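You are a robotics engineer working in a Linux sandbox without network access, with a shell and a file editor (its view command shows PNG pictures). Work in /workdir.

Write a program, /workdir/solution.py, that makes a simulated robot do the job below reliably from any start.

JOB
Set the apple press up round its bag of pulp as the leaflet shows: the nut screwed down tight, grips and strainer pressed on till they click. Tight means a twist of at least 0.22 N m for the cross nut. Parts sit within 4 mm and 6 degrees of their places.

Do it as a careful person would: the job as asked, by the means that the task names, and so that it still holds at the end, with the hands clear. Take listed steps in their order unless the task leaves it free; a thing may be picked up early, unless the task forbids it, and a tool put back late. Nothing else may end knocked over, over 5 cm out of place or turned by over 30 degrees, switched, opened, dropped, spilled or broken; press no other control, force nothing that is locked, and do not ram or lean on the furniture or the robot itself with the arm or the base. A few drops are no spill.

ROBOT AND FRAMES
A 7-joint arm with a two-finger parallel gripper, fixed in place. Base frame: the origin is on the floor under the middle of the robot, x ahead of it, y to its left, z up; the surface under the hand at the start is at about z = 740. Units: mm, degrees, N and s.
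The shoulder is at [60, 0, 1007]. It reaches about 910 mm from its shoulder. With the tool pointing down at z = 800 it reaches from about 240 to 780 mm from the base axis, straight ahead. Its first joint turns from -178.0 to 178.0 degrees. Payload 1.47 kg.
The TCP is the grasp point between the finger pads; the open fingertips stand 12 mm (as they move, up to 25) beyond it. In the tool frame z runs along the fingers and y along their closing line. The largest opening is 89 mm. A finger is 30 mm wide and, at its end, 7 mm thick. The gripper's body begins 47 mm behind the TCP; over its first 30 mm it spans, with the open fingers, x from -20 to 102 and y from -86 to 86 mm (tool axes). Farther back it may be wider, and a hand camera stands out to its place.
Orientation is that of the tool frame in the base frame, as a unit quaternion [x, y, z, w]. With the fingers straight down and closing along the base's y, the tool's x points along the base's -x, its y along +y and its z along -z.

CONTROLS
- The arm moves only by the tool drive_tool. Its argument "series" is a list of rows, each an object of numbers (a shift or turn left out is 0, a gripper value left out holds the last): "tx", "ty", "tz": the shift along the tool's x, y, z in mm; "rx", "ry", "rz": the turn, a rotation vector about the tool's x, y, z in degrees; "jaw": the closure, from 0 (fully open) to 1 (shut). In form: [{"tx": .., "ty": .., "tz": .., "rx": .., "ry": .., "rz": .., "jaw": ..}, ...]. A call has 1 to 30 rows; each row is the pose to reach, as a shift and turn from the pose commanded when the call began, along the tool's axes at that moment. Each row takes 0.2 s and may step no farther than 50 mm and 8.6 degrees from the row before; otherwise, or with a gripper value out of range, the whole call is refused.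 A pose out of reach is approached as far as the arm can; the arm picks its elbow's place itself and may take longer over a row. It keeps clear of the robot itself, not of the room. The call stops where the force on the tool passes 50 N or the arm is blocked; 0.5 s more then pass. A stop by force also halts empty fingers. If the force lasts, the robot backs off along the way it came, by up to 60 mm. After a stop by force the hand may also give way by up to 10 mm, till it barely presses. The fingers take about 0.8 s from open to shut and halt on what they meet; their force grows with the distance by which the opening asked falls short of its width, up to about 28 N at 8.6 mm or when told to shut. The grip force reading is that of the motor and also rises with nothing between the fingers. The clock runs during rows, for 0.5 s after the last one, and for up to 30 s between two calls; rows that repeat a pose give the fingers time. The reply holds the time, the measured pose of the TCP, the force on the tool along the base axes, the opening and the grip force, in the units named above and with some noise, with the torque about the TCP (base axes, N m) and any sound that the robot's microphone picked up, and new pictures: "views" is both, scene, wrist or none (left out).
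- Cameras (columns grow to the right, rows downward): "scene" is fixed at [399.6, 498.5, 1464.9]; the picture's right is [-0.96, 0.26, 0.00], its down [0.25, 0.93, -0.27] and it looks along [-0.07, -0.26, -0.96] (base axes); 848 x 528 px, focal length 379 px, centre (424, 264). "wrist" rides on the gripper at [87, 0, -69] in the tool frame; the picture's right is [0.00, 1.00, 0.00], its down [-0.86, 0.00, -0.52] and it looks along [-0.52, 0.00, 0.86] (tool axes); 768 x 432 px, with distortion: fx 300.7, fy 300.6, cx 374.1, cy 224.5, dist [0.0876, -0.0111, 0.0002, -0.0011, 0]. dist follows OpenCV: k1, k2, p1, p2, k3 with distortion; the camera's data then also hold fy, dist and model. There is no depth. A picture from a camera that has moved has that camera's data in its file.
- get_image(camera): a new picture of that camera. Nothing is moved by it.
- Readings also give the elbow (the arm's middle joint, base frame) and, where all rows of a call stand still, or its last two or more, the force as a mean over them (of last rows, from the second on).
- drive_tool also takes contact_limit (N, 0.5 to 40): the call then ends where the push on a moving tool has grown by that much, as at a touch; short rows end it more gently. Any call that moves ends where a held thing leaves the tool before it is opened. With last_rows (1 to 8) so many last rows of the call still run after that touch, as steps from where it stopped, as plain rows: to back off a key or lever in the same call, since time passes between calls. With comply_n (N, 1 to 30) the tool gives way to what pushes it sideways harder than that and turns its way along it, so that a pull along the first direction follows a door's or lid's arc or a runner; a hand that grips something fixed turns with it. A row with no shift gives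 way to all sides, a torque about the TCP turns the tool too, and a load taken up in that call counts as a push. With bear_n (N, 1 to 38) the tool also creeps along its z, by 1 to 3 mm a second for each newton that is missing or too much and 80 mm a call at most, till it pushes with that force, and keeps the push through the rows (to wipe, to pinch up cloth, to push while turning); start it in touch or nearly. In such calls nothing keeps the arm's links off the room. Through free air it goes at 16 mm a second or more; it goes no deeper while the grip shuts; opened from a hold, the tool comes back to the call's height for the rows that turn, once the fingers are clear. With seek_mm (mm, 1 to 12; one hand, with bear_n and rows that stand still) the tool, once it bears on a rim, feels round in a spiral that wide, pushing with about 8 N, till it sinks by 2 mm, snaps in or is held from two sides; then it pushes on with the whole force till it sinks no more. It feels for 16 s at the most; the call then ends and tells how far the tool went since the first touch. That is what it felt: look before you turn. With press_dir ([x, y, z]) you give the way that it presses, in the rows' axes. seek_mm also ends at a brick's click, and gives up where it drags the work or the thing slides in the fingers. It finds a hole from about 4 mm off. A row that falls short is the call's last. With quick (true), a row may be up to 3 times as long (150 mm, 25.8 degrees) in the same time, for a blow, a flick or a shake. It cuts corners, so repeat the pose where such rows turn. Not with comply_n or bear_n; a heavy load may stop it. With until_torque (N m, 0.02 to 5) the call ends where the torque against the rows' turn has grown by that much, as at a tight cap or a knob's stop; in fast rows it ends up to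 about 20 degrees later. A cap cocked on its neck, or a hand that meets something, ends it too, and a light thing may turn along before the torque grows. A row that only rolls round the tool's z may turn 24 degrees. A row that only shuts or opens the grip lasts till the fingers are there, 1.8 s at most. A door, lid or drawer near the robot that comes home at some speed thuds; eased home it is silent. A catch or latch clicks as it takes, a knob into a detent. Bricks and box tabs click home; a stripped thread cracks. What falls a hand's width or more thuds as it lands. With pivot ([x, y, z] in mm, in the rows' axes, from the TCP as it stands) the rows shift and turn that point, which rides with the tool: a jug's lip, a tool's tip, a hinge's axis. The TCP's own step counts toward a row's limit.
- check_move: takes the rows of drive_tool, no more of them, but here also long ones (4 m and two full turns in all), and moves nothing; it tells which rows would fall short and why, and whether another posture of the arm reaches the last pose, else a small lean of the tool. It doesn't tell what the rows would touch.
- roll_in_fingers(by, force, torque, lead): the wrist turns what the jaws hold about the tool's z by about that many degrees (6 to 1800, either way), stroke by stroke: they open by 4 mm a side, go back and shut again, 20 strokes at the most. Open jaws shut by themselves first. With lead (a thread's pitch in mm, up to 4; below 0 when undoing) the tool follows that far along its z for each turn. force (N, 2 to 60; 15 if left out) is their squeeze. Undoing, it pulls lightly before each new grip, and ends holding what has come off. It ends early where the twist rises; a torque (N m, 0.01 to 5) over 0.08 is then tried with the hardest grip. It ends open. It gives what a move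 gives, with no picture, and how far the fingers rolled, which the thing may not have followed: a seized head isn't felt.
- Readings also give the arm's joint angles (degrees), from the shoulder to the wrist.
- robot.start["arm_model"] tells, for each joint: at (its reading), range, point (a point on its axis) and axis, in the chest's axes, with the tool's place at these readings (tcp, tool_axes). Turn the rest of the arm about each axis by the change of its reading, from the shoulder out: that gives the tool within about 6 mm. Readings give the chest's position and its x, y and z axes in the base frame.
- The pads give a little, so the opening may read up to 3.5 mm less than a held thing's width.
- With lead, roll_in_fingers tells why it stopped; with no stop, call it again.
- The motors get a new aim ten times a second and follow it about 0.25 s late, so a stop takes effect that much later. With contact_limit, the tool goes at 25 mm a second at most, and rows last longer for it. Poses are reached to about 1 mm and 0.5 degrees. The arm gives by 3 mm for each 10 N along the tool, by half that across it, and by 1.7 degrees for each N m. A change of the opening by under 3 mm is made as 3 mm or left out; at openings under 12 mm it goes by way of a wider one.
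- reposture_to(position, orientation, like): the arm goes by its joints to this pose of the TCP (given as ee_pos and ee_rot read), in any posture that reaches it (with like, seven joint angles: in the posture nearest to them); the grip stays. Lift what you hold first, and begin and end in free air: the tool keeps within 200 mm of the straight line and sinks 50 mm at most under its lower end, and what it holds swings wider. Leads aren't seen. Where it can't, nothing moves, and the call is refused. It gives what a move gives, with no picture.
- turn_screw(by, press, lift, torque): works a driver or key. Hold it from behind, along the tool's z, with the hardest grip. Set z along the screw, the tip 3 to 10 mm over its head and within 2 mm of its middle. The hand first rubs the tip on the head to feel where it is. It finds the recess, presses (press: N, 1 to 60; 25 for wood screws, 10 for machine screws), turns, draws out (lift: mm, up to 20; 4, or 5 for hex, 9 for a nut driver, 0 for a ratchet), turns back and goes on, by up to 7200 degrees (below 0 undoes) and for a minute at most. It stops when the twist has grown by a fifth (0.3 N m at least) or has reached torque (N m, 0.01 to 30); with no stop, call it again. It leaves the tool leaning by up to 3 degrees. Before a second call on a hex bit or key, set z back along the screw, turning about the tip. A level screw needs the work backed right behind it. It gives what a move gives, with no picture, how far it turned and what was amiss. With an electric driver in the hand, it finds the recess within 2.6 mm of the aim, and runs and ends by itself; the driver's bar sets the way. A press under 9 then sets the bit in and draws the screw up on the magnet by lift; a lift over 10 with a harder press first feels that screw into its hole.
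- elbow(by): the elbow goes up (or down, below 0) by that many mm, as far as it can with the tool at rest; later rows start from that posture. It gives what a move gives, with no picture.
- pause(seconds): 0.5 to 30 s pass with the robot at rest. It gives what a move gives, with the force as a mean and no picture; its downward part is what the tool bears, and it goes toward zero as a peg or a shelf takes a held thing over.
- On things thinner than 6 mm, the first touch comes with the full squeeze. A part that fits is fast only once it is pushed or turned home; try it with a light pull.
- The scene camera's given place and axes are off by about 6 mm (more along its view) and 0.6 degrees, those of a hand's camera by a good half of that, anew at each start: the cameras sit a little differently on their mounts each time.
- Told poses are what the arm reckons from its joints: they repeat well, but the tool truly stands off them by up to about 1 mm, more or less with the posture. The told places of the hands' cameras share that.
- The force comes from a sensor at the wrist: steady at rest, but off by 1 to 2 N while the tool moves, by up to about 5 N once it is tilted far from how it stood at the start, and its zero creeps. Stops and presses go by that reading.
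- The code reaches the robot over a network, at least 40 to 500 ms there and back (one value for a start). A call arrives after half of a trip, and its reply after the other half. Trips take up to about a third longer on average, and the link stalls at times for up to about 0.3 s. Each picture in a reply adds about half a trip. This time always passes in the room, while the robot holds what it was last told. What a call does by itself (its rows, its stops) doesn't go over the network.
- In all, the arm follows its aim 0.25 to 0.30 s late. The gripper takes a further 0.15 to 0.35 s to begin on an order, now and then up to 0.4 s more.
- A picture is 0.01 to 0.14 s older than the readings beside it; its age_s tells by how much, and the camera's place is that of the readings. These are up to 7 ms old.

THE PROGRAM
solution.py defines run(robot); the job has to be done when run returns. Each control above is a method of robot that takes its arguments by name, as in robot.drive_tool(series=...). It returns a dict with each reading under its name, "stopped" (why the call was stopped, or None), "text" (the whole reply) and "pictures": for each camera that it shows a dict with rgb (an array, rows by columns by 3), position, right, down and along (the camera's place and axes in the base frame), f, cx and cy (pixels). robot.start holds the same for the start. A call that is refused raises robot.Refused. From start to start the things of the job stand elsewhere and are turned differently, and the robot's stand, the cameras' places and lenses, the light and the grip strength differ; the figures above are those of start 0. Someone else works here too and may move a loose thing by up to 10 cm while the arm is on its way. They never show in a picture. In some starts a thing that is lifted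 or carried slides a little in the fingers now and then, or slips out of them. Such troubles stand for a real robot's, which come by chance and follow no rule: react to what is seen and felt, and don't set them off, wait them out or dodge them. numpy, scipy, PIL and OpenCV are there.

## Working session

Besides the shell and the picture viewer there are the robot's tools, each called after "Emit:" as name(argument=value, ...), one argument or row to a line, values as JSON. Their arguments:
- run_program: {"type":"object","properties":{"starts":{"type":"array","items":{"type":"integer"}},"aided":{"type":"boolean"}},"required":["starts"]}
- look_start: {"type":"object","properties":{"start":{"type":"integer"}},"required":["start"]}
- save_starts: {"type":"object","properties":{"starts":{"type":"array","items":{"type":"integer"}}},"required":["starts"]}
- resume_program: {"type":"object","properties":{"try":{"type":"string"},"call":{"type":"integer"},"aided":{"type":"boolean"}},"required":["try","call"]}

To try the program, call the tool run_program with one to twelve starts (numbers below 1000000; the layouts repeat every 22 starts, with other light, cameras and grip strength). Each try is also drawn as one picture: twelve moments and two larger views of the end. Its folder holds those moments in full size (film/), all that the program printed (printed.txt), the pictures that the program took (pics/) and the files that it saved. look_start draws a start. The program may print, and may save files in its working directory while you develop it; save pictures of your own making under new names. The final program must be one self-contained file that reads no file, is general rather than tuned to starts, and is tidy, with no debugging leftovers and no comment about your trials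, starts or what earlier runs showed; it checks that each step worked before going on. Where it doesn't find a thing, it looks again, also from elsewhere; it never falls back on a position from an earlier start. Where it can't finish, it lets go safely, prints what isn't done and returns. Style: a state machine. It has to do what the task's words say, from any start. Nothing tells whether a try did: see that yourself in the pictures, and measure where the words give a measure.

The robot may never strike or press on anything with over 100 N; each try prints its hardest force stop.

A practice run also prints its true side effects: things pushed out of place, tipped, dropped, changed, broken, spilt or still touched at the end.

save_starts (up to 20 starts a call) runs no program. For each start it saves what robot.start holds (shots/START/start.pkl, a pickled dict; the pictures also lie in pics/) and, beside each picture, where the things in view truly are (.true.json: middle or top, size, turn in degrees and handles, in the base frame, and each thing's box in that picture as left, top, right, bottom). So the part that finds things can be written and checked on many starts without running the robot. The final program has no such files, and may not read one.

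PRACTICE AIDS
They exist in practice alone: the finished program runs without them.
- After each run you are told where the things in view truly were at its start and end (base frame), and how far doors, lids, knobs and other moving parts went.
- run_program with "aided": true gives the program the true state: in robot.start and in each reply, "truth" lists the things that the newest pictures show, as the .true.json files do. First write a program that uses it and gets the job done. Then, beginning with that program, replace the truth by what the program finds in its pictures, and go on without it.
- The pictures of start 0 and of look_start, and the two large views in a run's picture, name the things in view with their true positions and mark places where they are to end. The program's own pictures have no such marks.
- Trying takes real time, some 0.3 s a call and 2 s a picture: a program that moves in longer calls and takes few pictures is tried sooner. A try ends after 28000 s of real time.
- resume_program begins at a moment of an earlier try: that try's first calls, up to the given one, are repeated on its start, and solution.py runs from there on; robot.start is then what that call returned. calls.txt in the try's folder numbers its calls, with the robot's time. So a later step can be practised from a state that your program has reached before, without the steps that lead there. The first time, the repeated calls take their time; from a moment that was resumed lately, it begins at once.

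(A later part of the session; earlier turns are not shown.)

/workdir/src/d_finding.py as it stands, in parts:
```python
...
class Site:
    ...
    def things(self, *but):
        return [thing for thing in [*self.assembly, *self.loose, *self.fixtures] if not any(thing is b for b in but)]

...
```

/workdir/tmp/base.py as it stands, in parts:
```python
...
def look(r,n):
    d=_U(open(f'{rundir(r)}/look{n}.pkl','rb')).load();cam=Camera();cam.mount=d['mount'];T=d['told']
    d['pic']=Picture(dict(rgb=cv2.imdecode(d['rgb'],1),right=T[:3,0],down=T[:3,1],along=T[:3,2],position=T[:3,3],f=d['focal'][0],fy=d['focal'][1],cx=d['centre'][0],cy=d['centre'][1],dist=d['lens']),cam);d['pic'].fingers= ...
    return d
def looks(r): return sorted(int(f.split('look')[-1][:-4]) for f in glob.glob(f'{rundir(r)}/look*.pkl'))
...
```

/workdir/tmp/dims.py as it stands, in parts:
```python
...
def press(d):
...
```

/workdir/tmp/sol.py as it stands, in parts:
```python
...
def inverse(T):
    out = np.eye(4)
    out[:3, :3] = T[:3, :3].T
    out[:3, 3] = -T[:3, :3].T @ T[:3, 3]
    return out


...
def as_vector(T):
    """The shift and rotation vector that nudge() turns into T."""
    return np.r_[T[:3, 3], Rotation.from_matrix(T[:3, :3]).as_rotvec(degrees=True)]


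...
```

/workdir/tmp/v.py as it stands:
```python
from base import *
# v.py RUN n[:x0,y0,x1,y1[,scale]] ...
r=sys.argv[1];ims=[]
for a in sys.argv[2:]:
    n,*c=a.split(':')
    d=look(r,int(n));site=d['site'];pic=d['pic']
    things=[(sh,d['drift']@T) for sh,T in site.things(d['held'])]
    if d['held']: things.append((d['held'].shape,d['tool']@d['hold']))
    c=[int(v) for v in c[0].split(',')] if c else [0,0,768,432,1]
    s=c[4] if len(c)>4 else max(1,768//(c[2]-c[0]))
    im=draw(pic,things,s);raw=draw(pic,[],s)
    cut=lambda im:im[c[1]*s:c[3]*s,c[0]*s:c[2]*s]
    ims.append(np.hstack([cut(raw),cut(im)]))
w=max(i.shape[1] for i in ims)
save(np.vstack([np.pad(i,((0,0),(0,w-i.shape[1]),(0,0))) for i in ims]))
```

```bash
cd /workdir; python3 tmp/st.py 023 all | cut -c1-170; ./lg 023_start54 100 260 330 | grep -v "^lift\|^grasp\|^line_up"
```

```text
023_start44
  #31 green  fit g 77.5 -1.4 93.2 t 0.34 h -0.5,0.0,0.1 -0.1,0.4,-0.2 0.1,-0.2,-0.1 L 1  P0.78 -1.6 -1.4 1.0 0.2 0.6 0.1
  #58 red ha fit g 77.5 0 89 t -0.00 h 0.1,-0.5,-0.4 -0.1,-0.1,0.0 0.0,0.1,0.0 L 0  P0.67 -0.4 -0.5 0.2 0.0 0.1 0.2
  #86 pin fit g 6.9 4 87 t -0.00 h -0.4,-0.1,0.1 -0.1,0.1,0.1 L -1  P0.80 0.1 -0.4 -0.5 0.3 -0.5 0.0
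  #109 pin fit g 6.6 6.6 92.5 t 0.17 h -0.0,-0.5,-0.1 -0.1,-0.0,0.1 0.0,0.1,-0.1 L 80 80 s76 -4  P0.81 -0.7 0.1 -3.9 0.9 -0.3 0.0
  #142 pin fit g 5 8.6 88.6 t 0.17 h -1.2,-1.8,-1.6 0.5,-0.6,-0.0 L -1  P0.80 -1.4 -0.7 -1.2 -0.4 0.9 0.0
  #167 half p fit g 38 -13.1 24.1 t 0.50 h 0.9,0.1,-0.1 0.1,-0.0,-0.1 L 1  P0.84 0.1 -0.7 0.1 1.4 -0.1 0.3
  #192 half p fit g 38 -23.3 23.1 t -0.17 h -0.7,0.0,-0.1 -0.1,0.1,-0.0 L 0  P0.87 -0.9 1.0 0.1 0.4 -0.2 -0.0
  #217 block fit g 38 0 12 t -0.00 h -1.1,-0.7,-0.3 -0.1,0.1,0.1 -0.0,0.0,-0.0 L 4 4 7 8 0  P0.93 0.5 -0.1 0.7 -0.0 0.2 0.1
  #251 block fit g -38 0 12 t -0.00 h -0.7,0.5,-0.3 -0.2,0.1,-0.0 -0.2,0.1,-0.1 L 4 7 0  P0.92 -0.9 0.4 0.8 -0.3 -0.1 -0.1
  #281 block fit g -7.3 0 8.5 t -0.34 h 0.4,-0.0,0.1 0.2,-0.2,0.1 L 1  P0.88 -1.1 0.9 1.0 -0.1 -0.0 0.1
  #302 block fit g -7.3 0 8.5 t -0.34 h  L   !the fingers didn't clo
  #326 block fit g 7.3 0 8.5 t -0.34 h -0.1,-0.3,-0.3 0.1,-0.0,0.0 L 1  P0.93 0.5 -0.2 0.3 0.1 0.0 0.0
  #353 block fit g 8.6 0 12.2 t 0.34 h -0.8,-0.2,0.1 -0.0,-0.1,-0.1 0.0,-0.0,0.0 L 4 4 3 4 3 4 3 4 4 0  P0.91 0.5 0.3 0.7 -0.2 0.1 0.2
  #398 block fit g -28 0 12 t -0.00 h -0.2,-0.6,-1.4 0.0,0.1,1.2 -0.0,-0.0,-0.0 L 4 3 6 0  P0.94 0.5 0.7 0.2 0.2 -0.1 0.0
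  #431 thrust fit g 0 -1.4 12.1 t 0.17 h 0.1,-0.6,0.3 0.1,-0.1,-0.1 -0.0,0.0,-0.1 L 22 0  P0.75 -1.0 0.9 -0.8 -0.5 0.1 0.0
  #460 nut shi g 6.5 9.3 12 t 0.00 h 1.0,-1.9,0.9 -0.1,0.5,-0.0 L 3 
  #482 nut tip g -58 6.5 38.1 t 0.94 h  L   !it met something as it
  #507 nut tip g -58 6.5 38.1 t 0.94 h  L  
  #518 nut fit g 0 0 4 t -0.00 h 0.2,-0.7,1.1 1.5,-0.6,-0.4 L 0  P0.75 -1.0 0.4 10.3 -0.0 0.2 0.0 P0.74 0.1 0.5 0.8 -0.1 0.2 0.0
  #574 grip fit g -2.9 0 16.1 t -0.50 h 0.5,0.1,-0.6 0.2,-0.3,-0.6 L 1  P0.89 0.9 0.4 1.8 -0.0 -0.1 -0.0 P0.86 0.2 -0.0 1.5 -0.6 -0.3 -0.0
  #614 grip fit g -2.9 0 16.1 t -0.50 h -0.5,-0.5,-0.7 0.0,0.0,-0.9 0.1,-0.0,-0.7 L 10 18 s1  P0.89 -2.5 4.3 1.2 0.0 0.1 -0.0
  #642 grip fit g 0 -2.1 15.2 t 0.17 h -0.2,0.3,-1.2 0.1,-0.0,-0.0 -0.0,0.0,-0.4 L 18 18 s12 16 s9 11 s2  P0.93 -1.8 2.6 3.2 1.0 -0.3 0.0
  #675 grip fit g 0 -2.1 15.2 t 0.17 h 0.1,0.9,-1.5 0.0,0.1,-0.1 -0.2,0.2,-0.8 L 20 19 s1  P0.92 -0.0 2.7 2.3 0.8 -0.3 0.0 P0.94 -0.1 1.2 1.9 1.2 -0.2 0.0
  #720 dish fit g -48.5 -1.4 27.1 t -0.17 h -0.7,0.8,2.0 0.8,0.2,-1.6 L 2  P0.86 0.0 -1.3 0.3 -0.1 -0.3 0.1
  #742 strain fit g -0 -0 27 t -0.00 h 0.0,-0.0,-1.2 0.4,-0.2,-0.4 -0.2,0.1,-0.7 L 3 -1  P0.87 -0.5 -0.9 -0.1 -0.4 -0.0 -0.1 P0.81 -0.4 -1.1 -0.4 -0.6 0.2 -0.3
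023_start49
  #31 green  fit g 77.5 -1.4 93.2 t 0.34 h 2.0,-0.1,0.5 0.2,-0.1,0.1 -0.2,0.2,-0.2 L 2  P0.70 0.9 1.7 1.6 0.0 0.5 0.0
  #60 red ha fit g 77.5 -0 89 t -0.00 h -0.2,0.2,-0.2 0.0,7.0,-0.0 -0.1,0.1,0.0 L 1  P0.71 -0.1 -2.7 0.8 0.3 -0.0 0.6
  #91 pin fit g 5.7 5.7 87 t -0.00 h 2.2,-0.3,-6.5 0.5,-0.7,2.6 -0.2,-0.2,1.8 L 80 0  P0.80 0.5 0.1 0.4 -0.2 -0.5 -0.0
  #120 pin fit g 5.7 5.7 87 t -0.00 h -1.7,3.4,-1.5 0.6,1.0,7.6 0.3,-0.6,0.5 L 78 78 s76 75 s73 73 s71 72 s68 69 s66 66 s63 62 s59 59 s56 56 s52 52 s49 49 s45 46 s39 39 s
023_start51
  #31 green  fit g 77.5 -0 89 t -0.00 h 1.6,-0.6,0.3 -0.0,0.1,-0.0 -0.1,0.0,0.0 L 0  P0.68 -0.1 -0.3 0.6 0.1 0.3 -0.3
  #60 red ha fit g 77.5 0 89 t -0.00 h 1.0,0.5,0.0 -0.1,-0.0,0.1 -0.1,0.1,0.0 L 1  P0.65 -0.4 0.8 -0.3 -0.2 -0.1 -0.2
  #86 pin fit g -4.1 -4.1 85.8 t 0.17 h 1.3,0.5,0.2 -0.7,-0.3,-10.5 0.3,-0.1,1.7 L 78 80 s77 78 s76 76 s74 74 s60 61 s59 59 s57 57 s55 55 s52 52 s-6  P0.75 5.6 -3.2 -5.7 
  #142 pin fit g -8.6 -5 88.6 t 0.17 h -1.3,-1.6,-10.1 -0.5,-0.9,1.2 L -1  P0.64 -1.5 -0.0 -1.4 1.0 0.6 -0.0
  #166 pin fit g -4.1 -4.1 85.8 t 0.17 h 1.1,0.1,0.4 -0.1,0.1,0.1 -0.0,-0.0,0.2 L 79 -0  P0.70 -0.2 0.1 -0.3 0.1 -0.4 -0.0
  #196 half p fit g 38 -22.6 19.1 t -0.17 h 0.2,-0.0,0.2 0.0,-0.0,0.0 0.0,-0.1,-0.3 L 24 26 26 29 25 2  P0.81 -1.3 -0.2 1.0 -0.0 -0.2 -0.1
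  #232 half p fit g 38 -6 23.5 t 0.50 h 0.5,0.1,0.2 -0.0,-0.1,0.1 0.0,-0.1,-0.2 L 24 25 25 25 25 25 -0  P0.81 1.1 1.3 -0.7 -0.1 -0.4 -0.3
  #272 block fit g 38 0 12 t -0.00 h 1.0,-0.7,0.2 0.2,0.1,1.7 -0.1,0.1,0.2 L 4 6 5 8 8 7 4 8 6 6 4 6 4 8  !it doesn't go into its
023_start54
  #31 green  fit g 77.5 0.7 93.1 t 0.17 h 0.4,1.1,0.0 -0.1,-0.0,0.1 -0.0,0.2,0.1 L -0  P0.66 -0.7 1.1 0.8 -0.2 0.9 0.5
  #60 red ha fit g 77.5 -0 89 t -0.00 h  L  
  #64 red ha fit g 77.5 -0 89 t -0.00 h  L  
  #68 red ha fit g 77.5 1.4 93.2 t 0.34 h 0.1,-0.1,0.1 -0.1,0.3,-0.1 -0.4,0.1,-0.3 L 2  P0.73 -1.8 -1.5 1.2 -0.1 0.8 -0.0
  #96 pin fit g 8 4.6 92.5 t 0.17 h -0.1,-0.5,-0.1 0.1,-0.3,0.4 L -1  P0.78 0.2 -0.1 -1.1 -0.2 -0.5 -0.0
  #119 pin fit g -3.4 -3.4 88.7 t 0.34 h  L   !the arm was stopped on
  #137 pin fit g -4.6 -1.2 88.7 t 0.34 h -0.8,-0.5,-19.9 -0.1,-0.4,0.1 -0.1,-0.1,0.1 L 64 60 s-11  P0.37 4.9 -0.1 -9.9 0.3 -4.5 0.0 !it isn't seen in its p P0.51 -0.3 -0.
  #182 half p fit g 38 -13.1 24.1 t 0.50 h -0.9,-0.4,0.2 -0.0,0.1,-0.0 0.0,-0.1,-0.0 L 25 25 0  P0.78 -1.1 1.2 -0.2 1.4 -0.3 0.4
  #214 half p fit g 38 -14.6 23.2 t 0.34 h 0.1,-0.1,-0.3 -1.4,4.2,-2.1 -0.0,0.0,0.0 L 25 32 32 32 34 1  P0.83 -0.1 -0.9 0.4 0.2 -0.2 -0.3
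  #258 block fit g -6 0 9.1 t 0.50 h  L   !the arm was stopped on
  #285 block fit g 6 0 9.1 t 0.50 h 0.5,2.2,-1.2 -0.7,-0.6,2.9 -0.0,-0.0,0.1 L 0  P0.84 -0.1 -0.5 0.7 0.0 0.2 0.1
  #314 block fit g 38 0 12 t -0.00 h 0.5,0.5,-0.4 0.4,-0.4,0.2 0.1,-0.1,0.0 L 4 8 3 9 8 5 5 5 1  P0.89 0.8 0.6 1.0 -0.1 -0.0 0.0
  #356 block fit g -7.3 0 8.5 t -0.34 h 1.5,0.6,1.0 0.3,-0.3,0.1 L -1  P0.81 -0.0 -0.6 -0.1 0.2 -0.0 0.1
  #379 block fit g -7.3 0 8.5 t -0.34 h -0.1,-0.2,1.0 -0.2,-0.7,-1.0 L -0  P0.86 -0.4 -0.3 0.2 0.3 -0.1 0.2
  #401 block fit g -28 0 12 t -0.00 h 0.1,0.6,0.1 0.1,-0.1,0.1 -0.0,0.0,-0.0 L 3 3 4 7 4 0  P0.85 -0.5 0.5 0.7 -0.5 -0.5 -0.1
  #438 block fit g 28 0 12 t -0.00 h 0.6,0.9,0.0 0.0,-0.0,0.0 L 0  P0.89 0.3 -0.6 0.5 0.1 0.4 0.1
  #461 thrust fit g 0 -0 12 t -0.00 h 1.3,0.6,0.4 0.8,0.5,-0.0 -0.0,0.0,0.0 L 35 0  P0.78 0.3 -0.7 -0.5 0.0 0.0 -0.0
  #491 nut shi g -1.4 7.9 12 t 0.00 h -0.1,-1.1,0.6 L   !the arm was stopped on
  #519 nut shi g 8 12 12 t 0.00 h -0.5,0.0,1.3 0.0,-0.4,-1.5 L 1 
  #542 nut tip g -58 -2.9 24.1 t -0.50 h  L  
  #554 nut fit g 0 0 4 t -0.00 h 2.1,-0.9,-0.1 0.4,-0.1,0.3 0.2,-0.2,0.2 L 8 7 s-0  P0.77 -0.5 -0.0 10.0 -0.1 -0.0 -0.0 P0.69 0.8 -0.1 0.3 0.1 0.1 -0.0
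  #617 grip fit g -2.1 0 18.3 t 0.77 h 0.9,-0.2,3.0 0.6,-0.8,-0.6 -0.0,-0.6,-2.3 L 18 17 s-1  P0.88 -5.6 -1.3 1.0 -0.2 0.0 0.0
  #647 grip fit g 2.1 -0 15.2 t 0.17 h 0.2,1.1,-1.2 -0.0,0.0,0.4 -0.3,0.2,-0.4 L 19 19 s7 10 s-0  P0.86 -5.4 -2.7 1.7 0.7 -0.3 0.0
  #679 grip fit g 2 0.5 15.2 t 0.17 h 0.7,1.1,-0.6 0.1,-0.3,0.8 -0.1,0.0,-0.0 L 19 19 s0  P0.80 -3.7 -3.7 1.4 0.3 -0.2 0.0
  #708 grip fit g 1.8 1 15.2 t 0.17 h -0.2,0.3,-0.8 0.1,-0.5,1.0 -0.1,0.1,0.2 L 19 19 s0  P0.69 -2.0 -4.7 1.7 0.6 -1.6 0.0
  #738 grip fit g 1.8 1 15.2 t 0.17 h 0.2,0.5,-0.1 0.1,0.1,0.3 -0.0,0.0,0.1 L 18 19 s9 12 s4 4 s-2  P0.61 -0.6 -3.6 0.5 -1.8 -2.3 -0.0 P0.84 -1.8 -2.4 0.3 0.3 -0.3 0.0
  #790 grip fit g 3.8 -0 25.6 t -0.94 h 0.3,0.5,-1.0 0.0,-0.1,-0.3 -0.1,0.0,-0.0 L 19 19 s1  P0.88 8.6 0.3 1.9 0.1 -1.7 0.0
  #819 grip fit g 2.1 -0 15.2 t 0.17 h -0.3,-0.0,-0.3 0.1,-0.1,0.5 0.1,-0.2,0.3 L 20 20 s1  P0.89 5.5 4.1 3.5 0.1 -0.4 0.0
  #848 grip fit g 1.8 1 15.2 t 0.17 h -0.1,0.8,-1.2 0.1,-0.1,0.3 0.1,-0.0,0.1 L 21 21 s4 11 s-18  P0.39 8.1 -7.4 -16.9 0.9 -0.5 0.0 !it isn't seen in its p
  #915 grip fit g 3.8 -0 25.6 t 0.94 h 0.5,0.5,0.5 0.3,0.0,-0.3 L -6  P0.28 0.5 0.2 -4.8 -0.6 -0.1 -0.0 !it isn't seen in its p
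  #967 grip shi g 8 -0 27 t 1.00 h -1.1,-0.4,1.1 -0.6,-0.5,0.2 L 0 
  #988 grip fit g -2.1 0 18.3 t 0.77 h 0.4,-0.0,-0.5 0.3,0.1,-0.2 L -5  P0.36 2.1 -0.1 -4.0 0.4 -1.7 0.0 !it isn't seen in its p

lower #114: | lowered 0 -0.90 True [0.50 -0.40 0.10] [0.19 0.06]
inspect #118: | look 119 | press [-0.32 -0.15 -0.24 0.03 -0.00 -0.02] | placed 0.78 [0.2 -0.1 -1.1 -0.2 -0.5 -0.0]
plan #119: | plan pin fit it 1.50 [83.0 768.9 794.1] [-3.4 -3.4 88.7] [0.34 -0.94]
approach #119: | look 123 | seen 0.73 [-0.65 -0.68 0.01]
search #133: | look 137 | searched []
plan #137: | plan pin fit it 1.59 [79.4 767.8 793.9] [-4.6 -1.2 88.7] [0.34 -0.94]
approach #137: | look 141 | seen 0.77 [0.9 1.2 0.0]
lower #156: | lowered 0 63.50 True [1.5 -0.2 -1.2] [0.01 -0.13] | look 159 | hold 0.64 1 [-0.09 0.01 -0.14 -0.00 0.05 0.00] | press [-0.54 0.96 -0.79 -0.01 -0.07 0.23] | frame [0.2 1.7 0.0 0.0 -0.0 0.0] [0.10 -0.07 -0.00 -0.00 0.00 -0.06] | lowered 1 60.23 True [1.3 -0.3 -1.6] [-0.23 -0.56] | STOP drive_tool: stopped in row 2: i
inspect #166: | look 167 | press [-0.3 1.8 -0.7 -0.1 -0.2 0.5] | placed 0.37 [4.9 -0.1 -9.9 0.3 -4.5 0.0] | TROUBLE it isn't seen in its place
search #169: | look 173 | look 176 | look 179 | searched []
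inspect #181: | look 182 | press [-0.5 1.9 -0.9 -0.0 -0.1 0.3] | placed 0.51 [-0.3 -0.2 -0.0 0.3 1.2 -0.0]
plan #182: | plan half plate fit it 2.51 [513.3 229.5 757.8] [38.0 -13.1 24.1] [0.50 -0.87]
approach #182: | look 185 | seen 0.80 [-0.29 -0.47 -0.02]
carry #193: | drive_tool.heard: thud
lower #201: | lowered 0 25.19 True [1.2 -0.6 -0.4] [1.3 0.3] | look 204 | hold 0.80 1 [0.03 -0.05 -0.09 -0.15 -0.01 -0.03] | press [-0.56 0.47 0.39 0.14 0.01 0.08] | frame [-0.8 2.3 0.0 0.0 -0.0 0.0] [0.05 -0.05 0.00 0.00 -0.00 0.00] | lowered 1 25.37 True [1.5 -0.5 0.2] [1.3 1.2] | lowered 2 0.47 True [0.80 -0.20 0.00] [-0.74 0
inspect #213: | look 214 | press [-0.44 0.65 0.10 0.07 -0.02 -0.09] | placed 0.78 [-1.1 1.2 -0.2 1.4 -0.3 0.4]
plan #214: | plan half plate fit it 2.79 [592.7 361.5 757.7] [38.0 -14.6 23.2] [0.34 -0.94]
approach #214: | look 218 | seen 0.76 [0.07 -0.55 -0.01]
lower #239: | lowered 0 25.45 True [0.2 -1.5 -1.0] [0.35 -0.88] | look 242 | hold 0.82 1 [0.01 0.02 -0.01 -0.17 0.09 -0.06] | press [0.8 1.3 -0.6 0.0 0.0 -0.0] | frame [-1.9 3.0 0.0 0.0 -0.0 0.5] [-0.01 0.01 -0.00 0.00 -0.00 -0.03] | lowered 1 32.38 True [-0.50 -0.80 -0.60] [0.34 -0.66] | lowered 2 32.48 True [-1.2 -2.8 0.5] [2.
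inspect #257: | look 258 | press [0.55 0.92 -0.25 0.07 0.02 -0.04] | placed 0.83 [-0.09 -0.92 0.39 0.22 -0.25 -0.33]
plan #258: | plan block fit it 3.66 [621.8 -8.7 751.8] [-6.0 0.0 9.1] [0.50 -0.87]
approach #258: | look 262 | seen 0.75 [-0.3 1.3 -0.0]
```

```bash
cd /workdir; ./lg 023_start54 137 167 260 | cut -c1-260; cd tmp; python3 v.py 023_start54 148:250,120,506,330,3 159:250,120,506,330,3 182:200,60,584,300,2 2>&1 | tail -1
```

```text
plan #137: | plan pin fit it 1.59 [79.4 767.8 793.9] [-4.6 -1.2 88.7] [0.34 -0.94]
approach #137: | look 141 | seen 0.77 [0.9 1.2 0.0]
grasp #141: | grasp 18.70 18.80 [-0.0 1.1 0.4 0.0 0.0 -0.1] [2.0 0.3 1.3]
lift #146: | lifted 18.70 [0.10 0.20 0.40] [-0.06 0.05 -0.02] | look 149 | hold 0.62 8 [-0.8 0.0 -0.5 -0.0 -19.9 0.0]
line_up #152: | look 153 | hold 0.65 1 [-0.09 0.05 -0.43 -0.01 0.08 0.01] | press [-0.6 1.0 -1.2 -0.0 -0.0 0.3] | frame [0.1 1.5 0.0 0.0 -0.0 0.0] [0.50 -0.53 -0.00 -0.00 0.00 -0.34]
lower #156: | lowered 0 63.50 True [1.5 -0.2 -1.2] [0.01 -0.13] | look 159 | hold 0.64 1 [-0.09 0.01 -0.14 -0.00 0.05 0.00] | press [-0.54 0.96 -0.79 -0.01 -0.07 0.23] | frame [0.2 1.7 0.0 0.0 -0.0 0.0] [0.10 -0.07 -0.00 -0.00 0.00 -0.06] | lowered 1 60.23 Tru
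inspect #166: | look 167 | press [-0.3 1.8 -0.7 -0.1 -0.2 0.5] | placed 0.37 [4.9 -0.1 -9.9 0.3 -4.5 0.0] | TROUBLE it isn't seen in its place
FileNotFoundError: [Errno 2] No such file or directory: '/workdir/runs/023_start54/look148.pkl'
```

```bash
cd /workdir/tmp; python3 v.py 023_start54 149:250,140,506,330,3 159:250,140,506,330,3 182:200,60,584,300,2 2>&1 | tail -1
```

```text
(no output)
```

View /workdir/tmp/a.png

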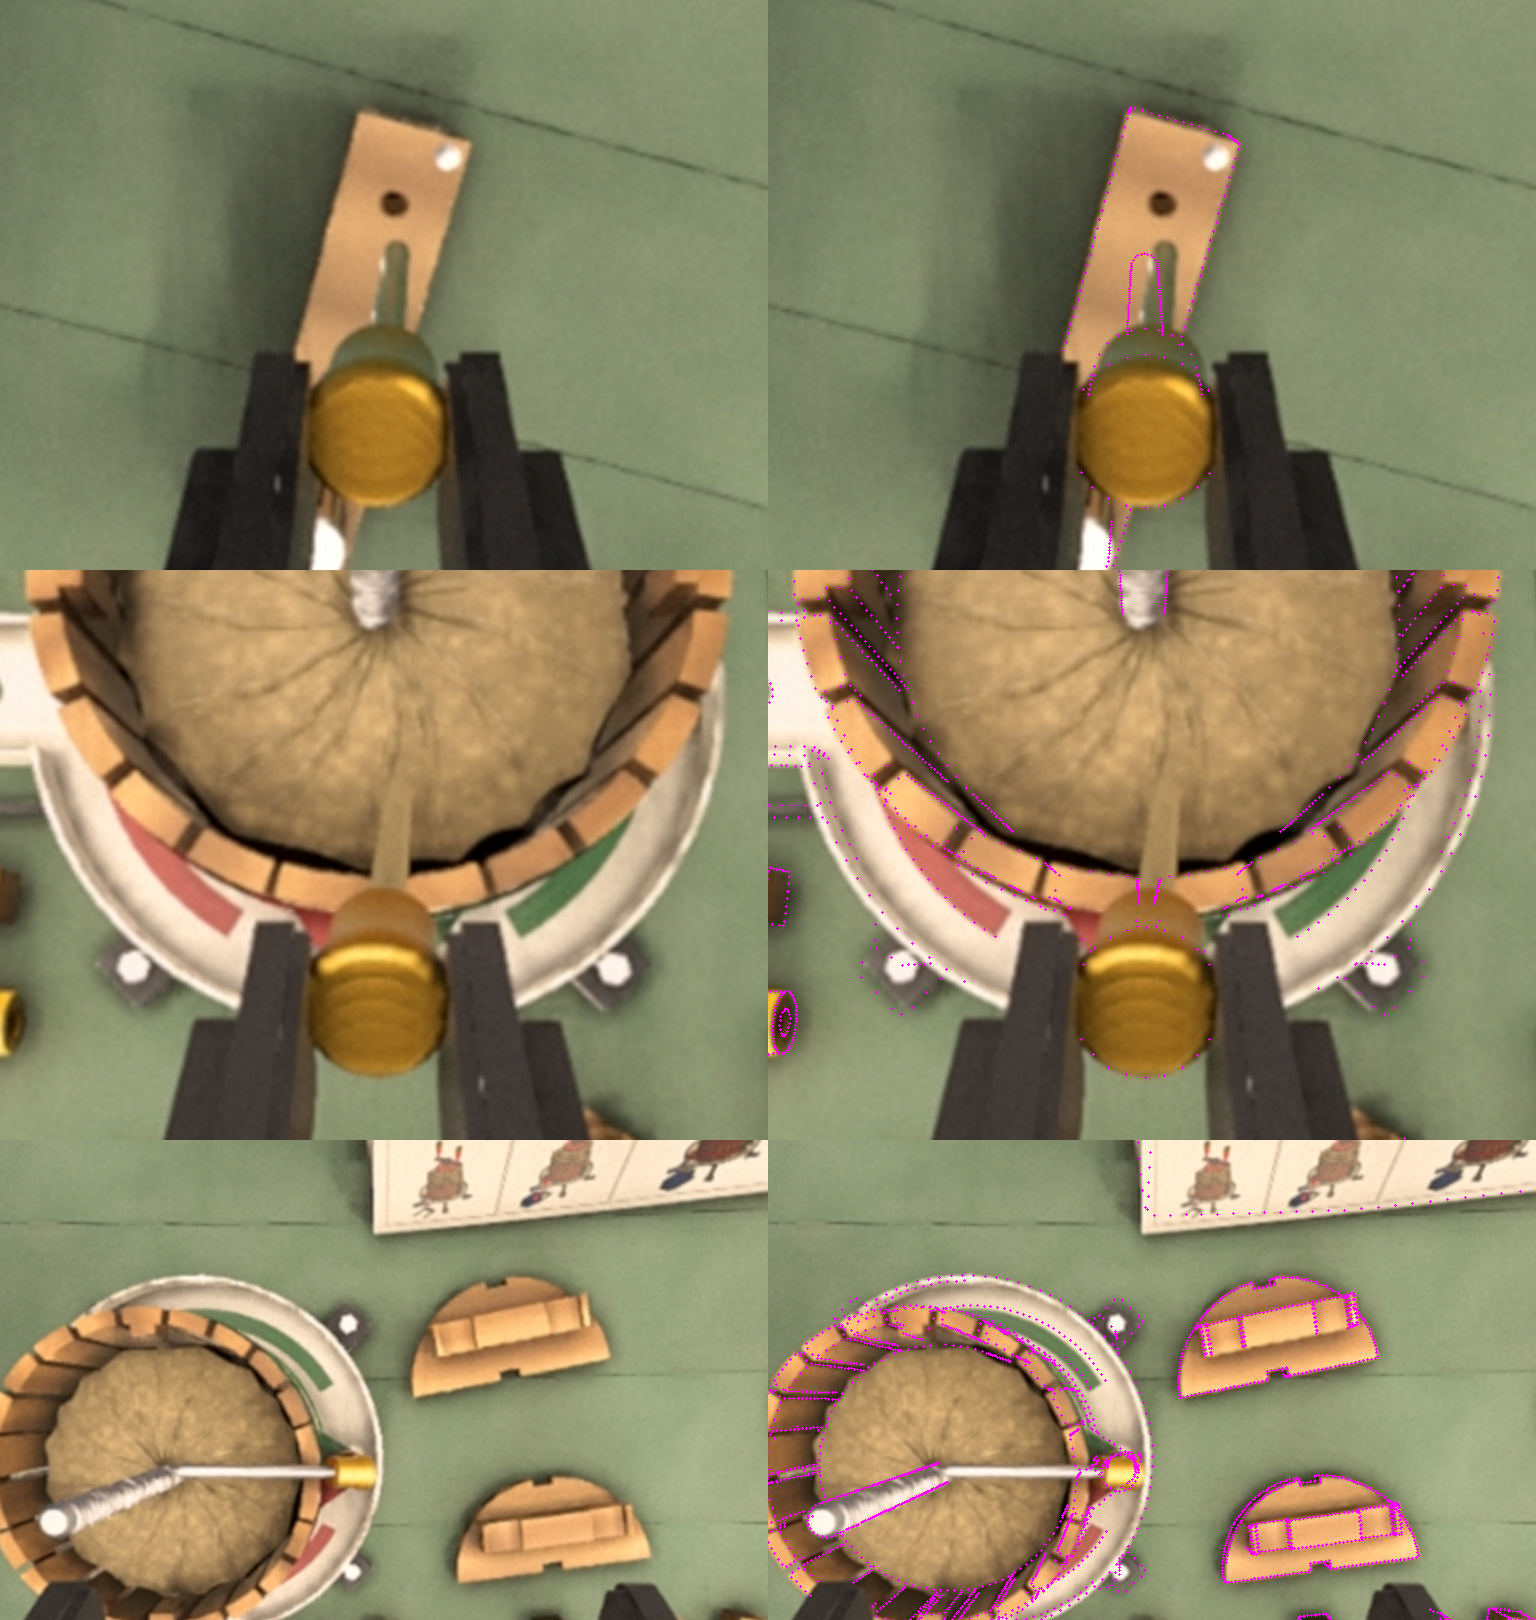

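```bash
cd /workdir; ./lg 023_start54 600 647 420 | grep -v "^lift\|^grasp\|^approach"; cd tmp; python3 - <<'EOF'
from base import *
print([n for n in looks('023_start54') if 600<n<680])
for n in [n for n in looks('023_start54') if 555<n<720]:
    d=look('023_start54',n);s=d['site'];nut=[t for t in s.things() if getattr(t,'kind','')=='nut'][0]
    print(n,as_vector(inverse(s.press.pose)@nut.pose),as_vector(inverse(s.press.pose)@s.spindle.pose)[[0,1,5]])
EOF
```

```text
inspect #616: | look 617 | press [0.06 0.46 -0.09 0.09 0.03 0.25] | placed 0.69 [0.81 -0.13 0.32 0.11 0.10 -0.00]
plan #617: | plan grip fit it 3.12 [347.6 164.1 751.3] [-2.1 0.0 18.3] [0.77 -0.64]
line_up #632: | look 633 | hold 0.89 1 [0.62 0.15 -0.79 -0.08 -0.62 0.02] | press [-0.16 0.72 0.52 0.00 0.11 0.09] | frame [-1.6 2.6 260.3 -0.1 0.2 137.6] [-0.13 0.02 -0.00 -0.00 0.00 0.07]
lower #636: | lowered 0 17.85 True [1.5 1.3 1.5] [0.13 -0.60] | look 639 | hold 0.90 1 [-0.0 0.0 -0.6 -0.1 -2.3 -0.1] | press [-0.21 0.73 0.61 0.00 0.08 0.14] | frame [-1.8 2.4 260.3 -0.1 0.2 137.9] [0.02 0.27 -0.00 -0.00 0.00 0.28] | lowered 1 16.79 True [2.9 1.5 1.7] [0.21 -0.77] | drive_tool.heard: snap | STOP drive_tool: stopped in row 2: it sank and bears again, or is held from two sides | sought -0.81 [3.0 1.5 
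inspect #646: | look 647 | press [-0.44 0.56 0.99 0.08 0.10 -0.06] | placed 0.88 [-5.6 -1.3 1.0 -0.2 0.0 0.0]
plan #647: | plan grip fit it 0.47 [321.6 439.4 1041.6] [2.1 -0.0 15.2] [0.17 -0.98]
[617, 621, 629, 633, 639, 647, 651, 658, 662, 668, 679]
558 [-149.74 -415.17   -0.01   -0.     -0.    135.74] [-1.17  2.04  0.43]
566 [-151.18 -414.69    0.2     0.04   -0.07  138.08] [-1.17  2.04  0.43]
570 [-149.78 -414.2   119.33   -0.42    0.03  138.05] [-1.17  2.04  0.43]
576 [  -1.65   -0.03  296.72    0.7    -0.29 -164.57] [-1.17  2.04  0.43]
585 [ -1.23   0.36 270.57  -0.14   0.05  26.74] [-1.17  2.04  0.43]
617 [ -1.62   1.8  270.01  -0.05  -0.05  26.79] [-1.17  2.04  0.43]
621 [ -1.69   2.69 260.32  -0.07   0.18 137.5 ] [-1.17  2.04  0.43]
629 [ -1.69   2.69 260.32  -0.07   0.18 137.5 ] [-1.17  2.04  0.43]
633 [ -1.69   2.69 260.32  -0.07   0.18 137.5 ] [-1.17  2.04  0.43]
639 [ -1.6    2.58 260.32  -0.07   0.18 137.57] [-1.17  2.04  0.43]
647 [ -1.8    2.4  260.32  -0.07   0.18 137.85] [-1.17  2.04  0.43]
651 [ -1.8    2.4  260.32  -0.07   0.18 137.85] [-1.17  2.04  0.43]
658 [ -1.8    2.4  260.32  -0.07   0.18 137.85] [-1.17  2.04  0.43]
662 [ -1.8    2.4  260.32  -0.07   0.18 137.85] [-1.17  2.04  0.43]
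668 [ -1.8    2.4  260.32  -0.07   0.18 137.85] [-1.17  2.04  0.43]
679 [ -1.8    2.4  260.32  -0.07   0.18 137.85] [-1.17  2.04  0.43]
683 [ -1.8    2.4  260.32  -0.07   0.18 137.85] [-1.17  2.04  0.43]
690 [ -1.8    2.4  260.32  -0.07   0.18 137.85] [-1.17  2.04  0.43]
694 [ -1.8    2.4  260.32  -0.07   0.18 137.85] [-1.17  2.04  0.43]
700 [ -1.8    2.4  260.32  -0.07   0.18 137.85] [-1.17  2.04  0.43]
708 [ -1.8    2.4  260.32  -0.07   0.18 137.85] [-1.17  2.04  0.43]
712 [ -1.8    2.4  260.32  -0.07   0.18 137.85] [-1.17  2.04  0.43]
```

```bash
cd /workdir; ls; wc -l src/*.py dev/*.py; cat build.sh; cat dev/dbg.py dev/x.py
```

```text
__pycache__
build.sh
dev
lg
pics
runs
shots
solution.py
src
start0
tmp
   184 src/a_geometry.py
   192 src/b_parts.py
   259 src/c_pictures.py
   238 src/d_finding.py
   211 src/e_arm.py
   306 src/f_planning.py
    87 src/g_steps.py
   541 src/h_job.py
    83 dev/dbg.py
    12 dev/e1.py
    18 dev/e2.py
    18 dev/e3.py
    23 dev/e4.py
    24 dev/e5.py
    43 dev/lib0.py
     1 dev/x.py
  2240 total
#!/bin/sh
cd /workdir; cat src/[a-z]_*.py "$@" > solution.py; python3 -m py_compile solution.py && wc -l solution.py


# ================= dev only
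import pickle, os, time
def _fmt(v):
    if isinstance(v,(float,np.floating)): return '%.2f'%v
    if isinstance(v,np.ndarray): return '['+' '.join('%.1f'%x if np.abs(v).max()>1.001 else '%.2f'%x for x in v.ravel())+']'
    return str(v)
LOG=[];SHOTS=[];CALLS=[0]
def _out(s):
    with open('log.txt','a') as f: f.write(s+'\n')
def _log(self,*v): _out('   '+' '.join(_fmt(x) for x in v))
Job.log=_log
class Counting:
    def __init__(s,robot): s._r=robot;s.start=robot.start;s.Refused=robot.Refused;s.clock=0
    def __getattr__(s,name):
        if name.startswith('_'): raise AttributeError(name)
        f=getattr(s._r,name)
        def g(**k):
            CALLS[0]+=1
            try: r=f(**k)
            except s.Refused as e: _out(f'      REFUSED {name} {e}');raise
            s.clock=r.get('clock',s.clock)
            t=r['text']
            for key in r:
                if key not in KNOWN and not key.startswith('stopped') and r[key]: _out(f'      {name}.{key}: {str(r[key])[:300]}')
            if r.get('stopped') and 'contact_limit' not in k: _out(f'      STOP {name}: '+r['stopped'])
            return r
        return g
KNOWN={'the tool went since the first touch',"joints allow a turn about the tool's z of",'mean force','stopped','text','taken','truth','pictures','clock','ee_pos','ee_rot','wrist_force','torque','width','grasp_force','joint angles','elbow','chest position','chest axes'}
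def _state(job):
    ids={id(v):k for k,v in SHAPES.items()}
    d={k:v for k,v in job.__dict__.items() if k not in('robot','arm','planner','steps','survey')}
    return dict(d=d,left=len(job.steps),camera=job.arm.camera,aim=job.arm.aim,calls=CALLS[0])
class _P(pickle.Pickler):
    def persistent_id(s,o):
        if isinstance(o,Shape):
            for k,v in SHAPES.items():
                if v is o: return k
            if o is FEET: return 'feet'
        if isinstance(o,type) and o.__name__ in globals() and o.__module__==__name__: return 'class:'+o.__name__
class _Dummy:
    survey=plan=carry=None
class _U(pickle.Unpickler):
    def find_class(s,m,n): return _Dummy if m=='__main__' else super().find_class(m,n)
    def persistent_load(s,k): return globals()[k[6:]] if k.startswith('class:') else FEET if k=='feet' else SHAPES[k]
def _dump(o,name):
    with open(name,'wb') as f: _P(f,2).dump(o)
def _load(name): return _U(open(name,'rb')).load()
def _wrap_state(name):
    f=getattr(Job,name)
    def g(self):
        _out(f'{name} #{CALLS[0]} t{self.robot.clock:.0f} w{time.time()-T0:.0f}')
        if name in SAVE_AT and self.site:
            _dump(_state(self),f'st{CALLS[0]}.pkl')
            if STOP(self,name): return None
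        try: return f(self)
        except Trouble as e: _out(f'   TROUBLE {e}');raise
    setattr(Job,name,g)
_look=Arm.look
def _look2(self):
    p=_look(self);j=JOB[0]
    if j.site:
        _dump(dict(told=p.told,mount=p.camera.mount,tool=self.pose,opening=self.opening,focal=p.focal,centre=p.centre,lens=p.lens,
               rgb=cv2.imencode('.png',p.rgb.astype(np.uint8))[1],site=j.site,held=j.held,hold=j.hold,move=j.move,drift=j.drift),f'look{CALLS[0]}.pkl')
    _out(f'      look {CALLS[0]}')
    return p
Arm.look=_look2
JOB=[None];T0=time.time();SAVE_AT=('plan','spin','lower','press_home','finish','carry','start_thread','recover')
STOP=lambda job,name:False
RESUME=None;EXTRA=None
def run(robot):
    if 'wrist' not in robot.start.get('pictures',{}): robot.start['pictures']=robot.get_image(camera='wrist')['pictures']
    job=JOB[0]=Job(Counting(robot))
    for n in STATES:
        if hasattr(Job,n): _wrap_state(n)
    if RESUME:
        s=_load(RESUME[0]);s['d'].pop('survey',0);job.__dict__.update(s['d']);job.steps=list(LEAFLET[len(LEAFLET)-s['left']:]);job.arm.camera=s['camera'];job.arm.aim=s['aim'];CALLS[0]=s['calls']
        if not hasattr(job.site,'spindle'): job.site.spindle=Thing('spindle',job.site.press.pose)
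        job.planner=Planner(job.site,job.arm.kinematics);job.survey=getattr(job,RESUME[1])
    job.run()
    if EXTRA: EXTRA(job)
STATES='survey plan search approach grasp tip lift carry line_up lower release inspect recover finish start_thread spin tighten press_home give_up set_aside check_all'.split()
Job.TRIES=8
```

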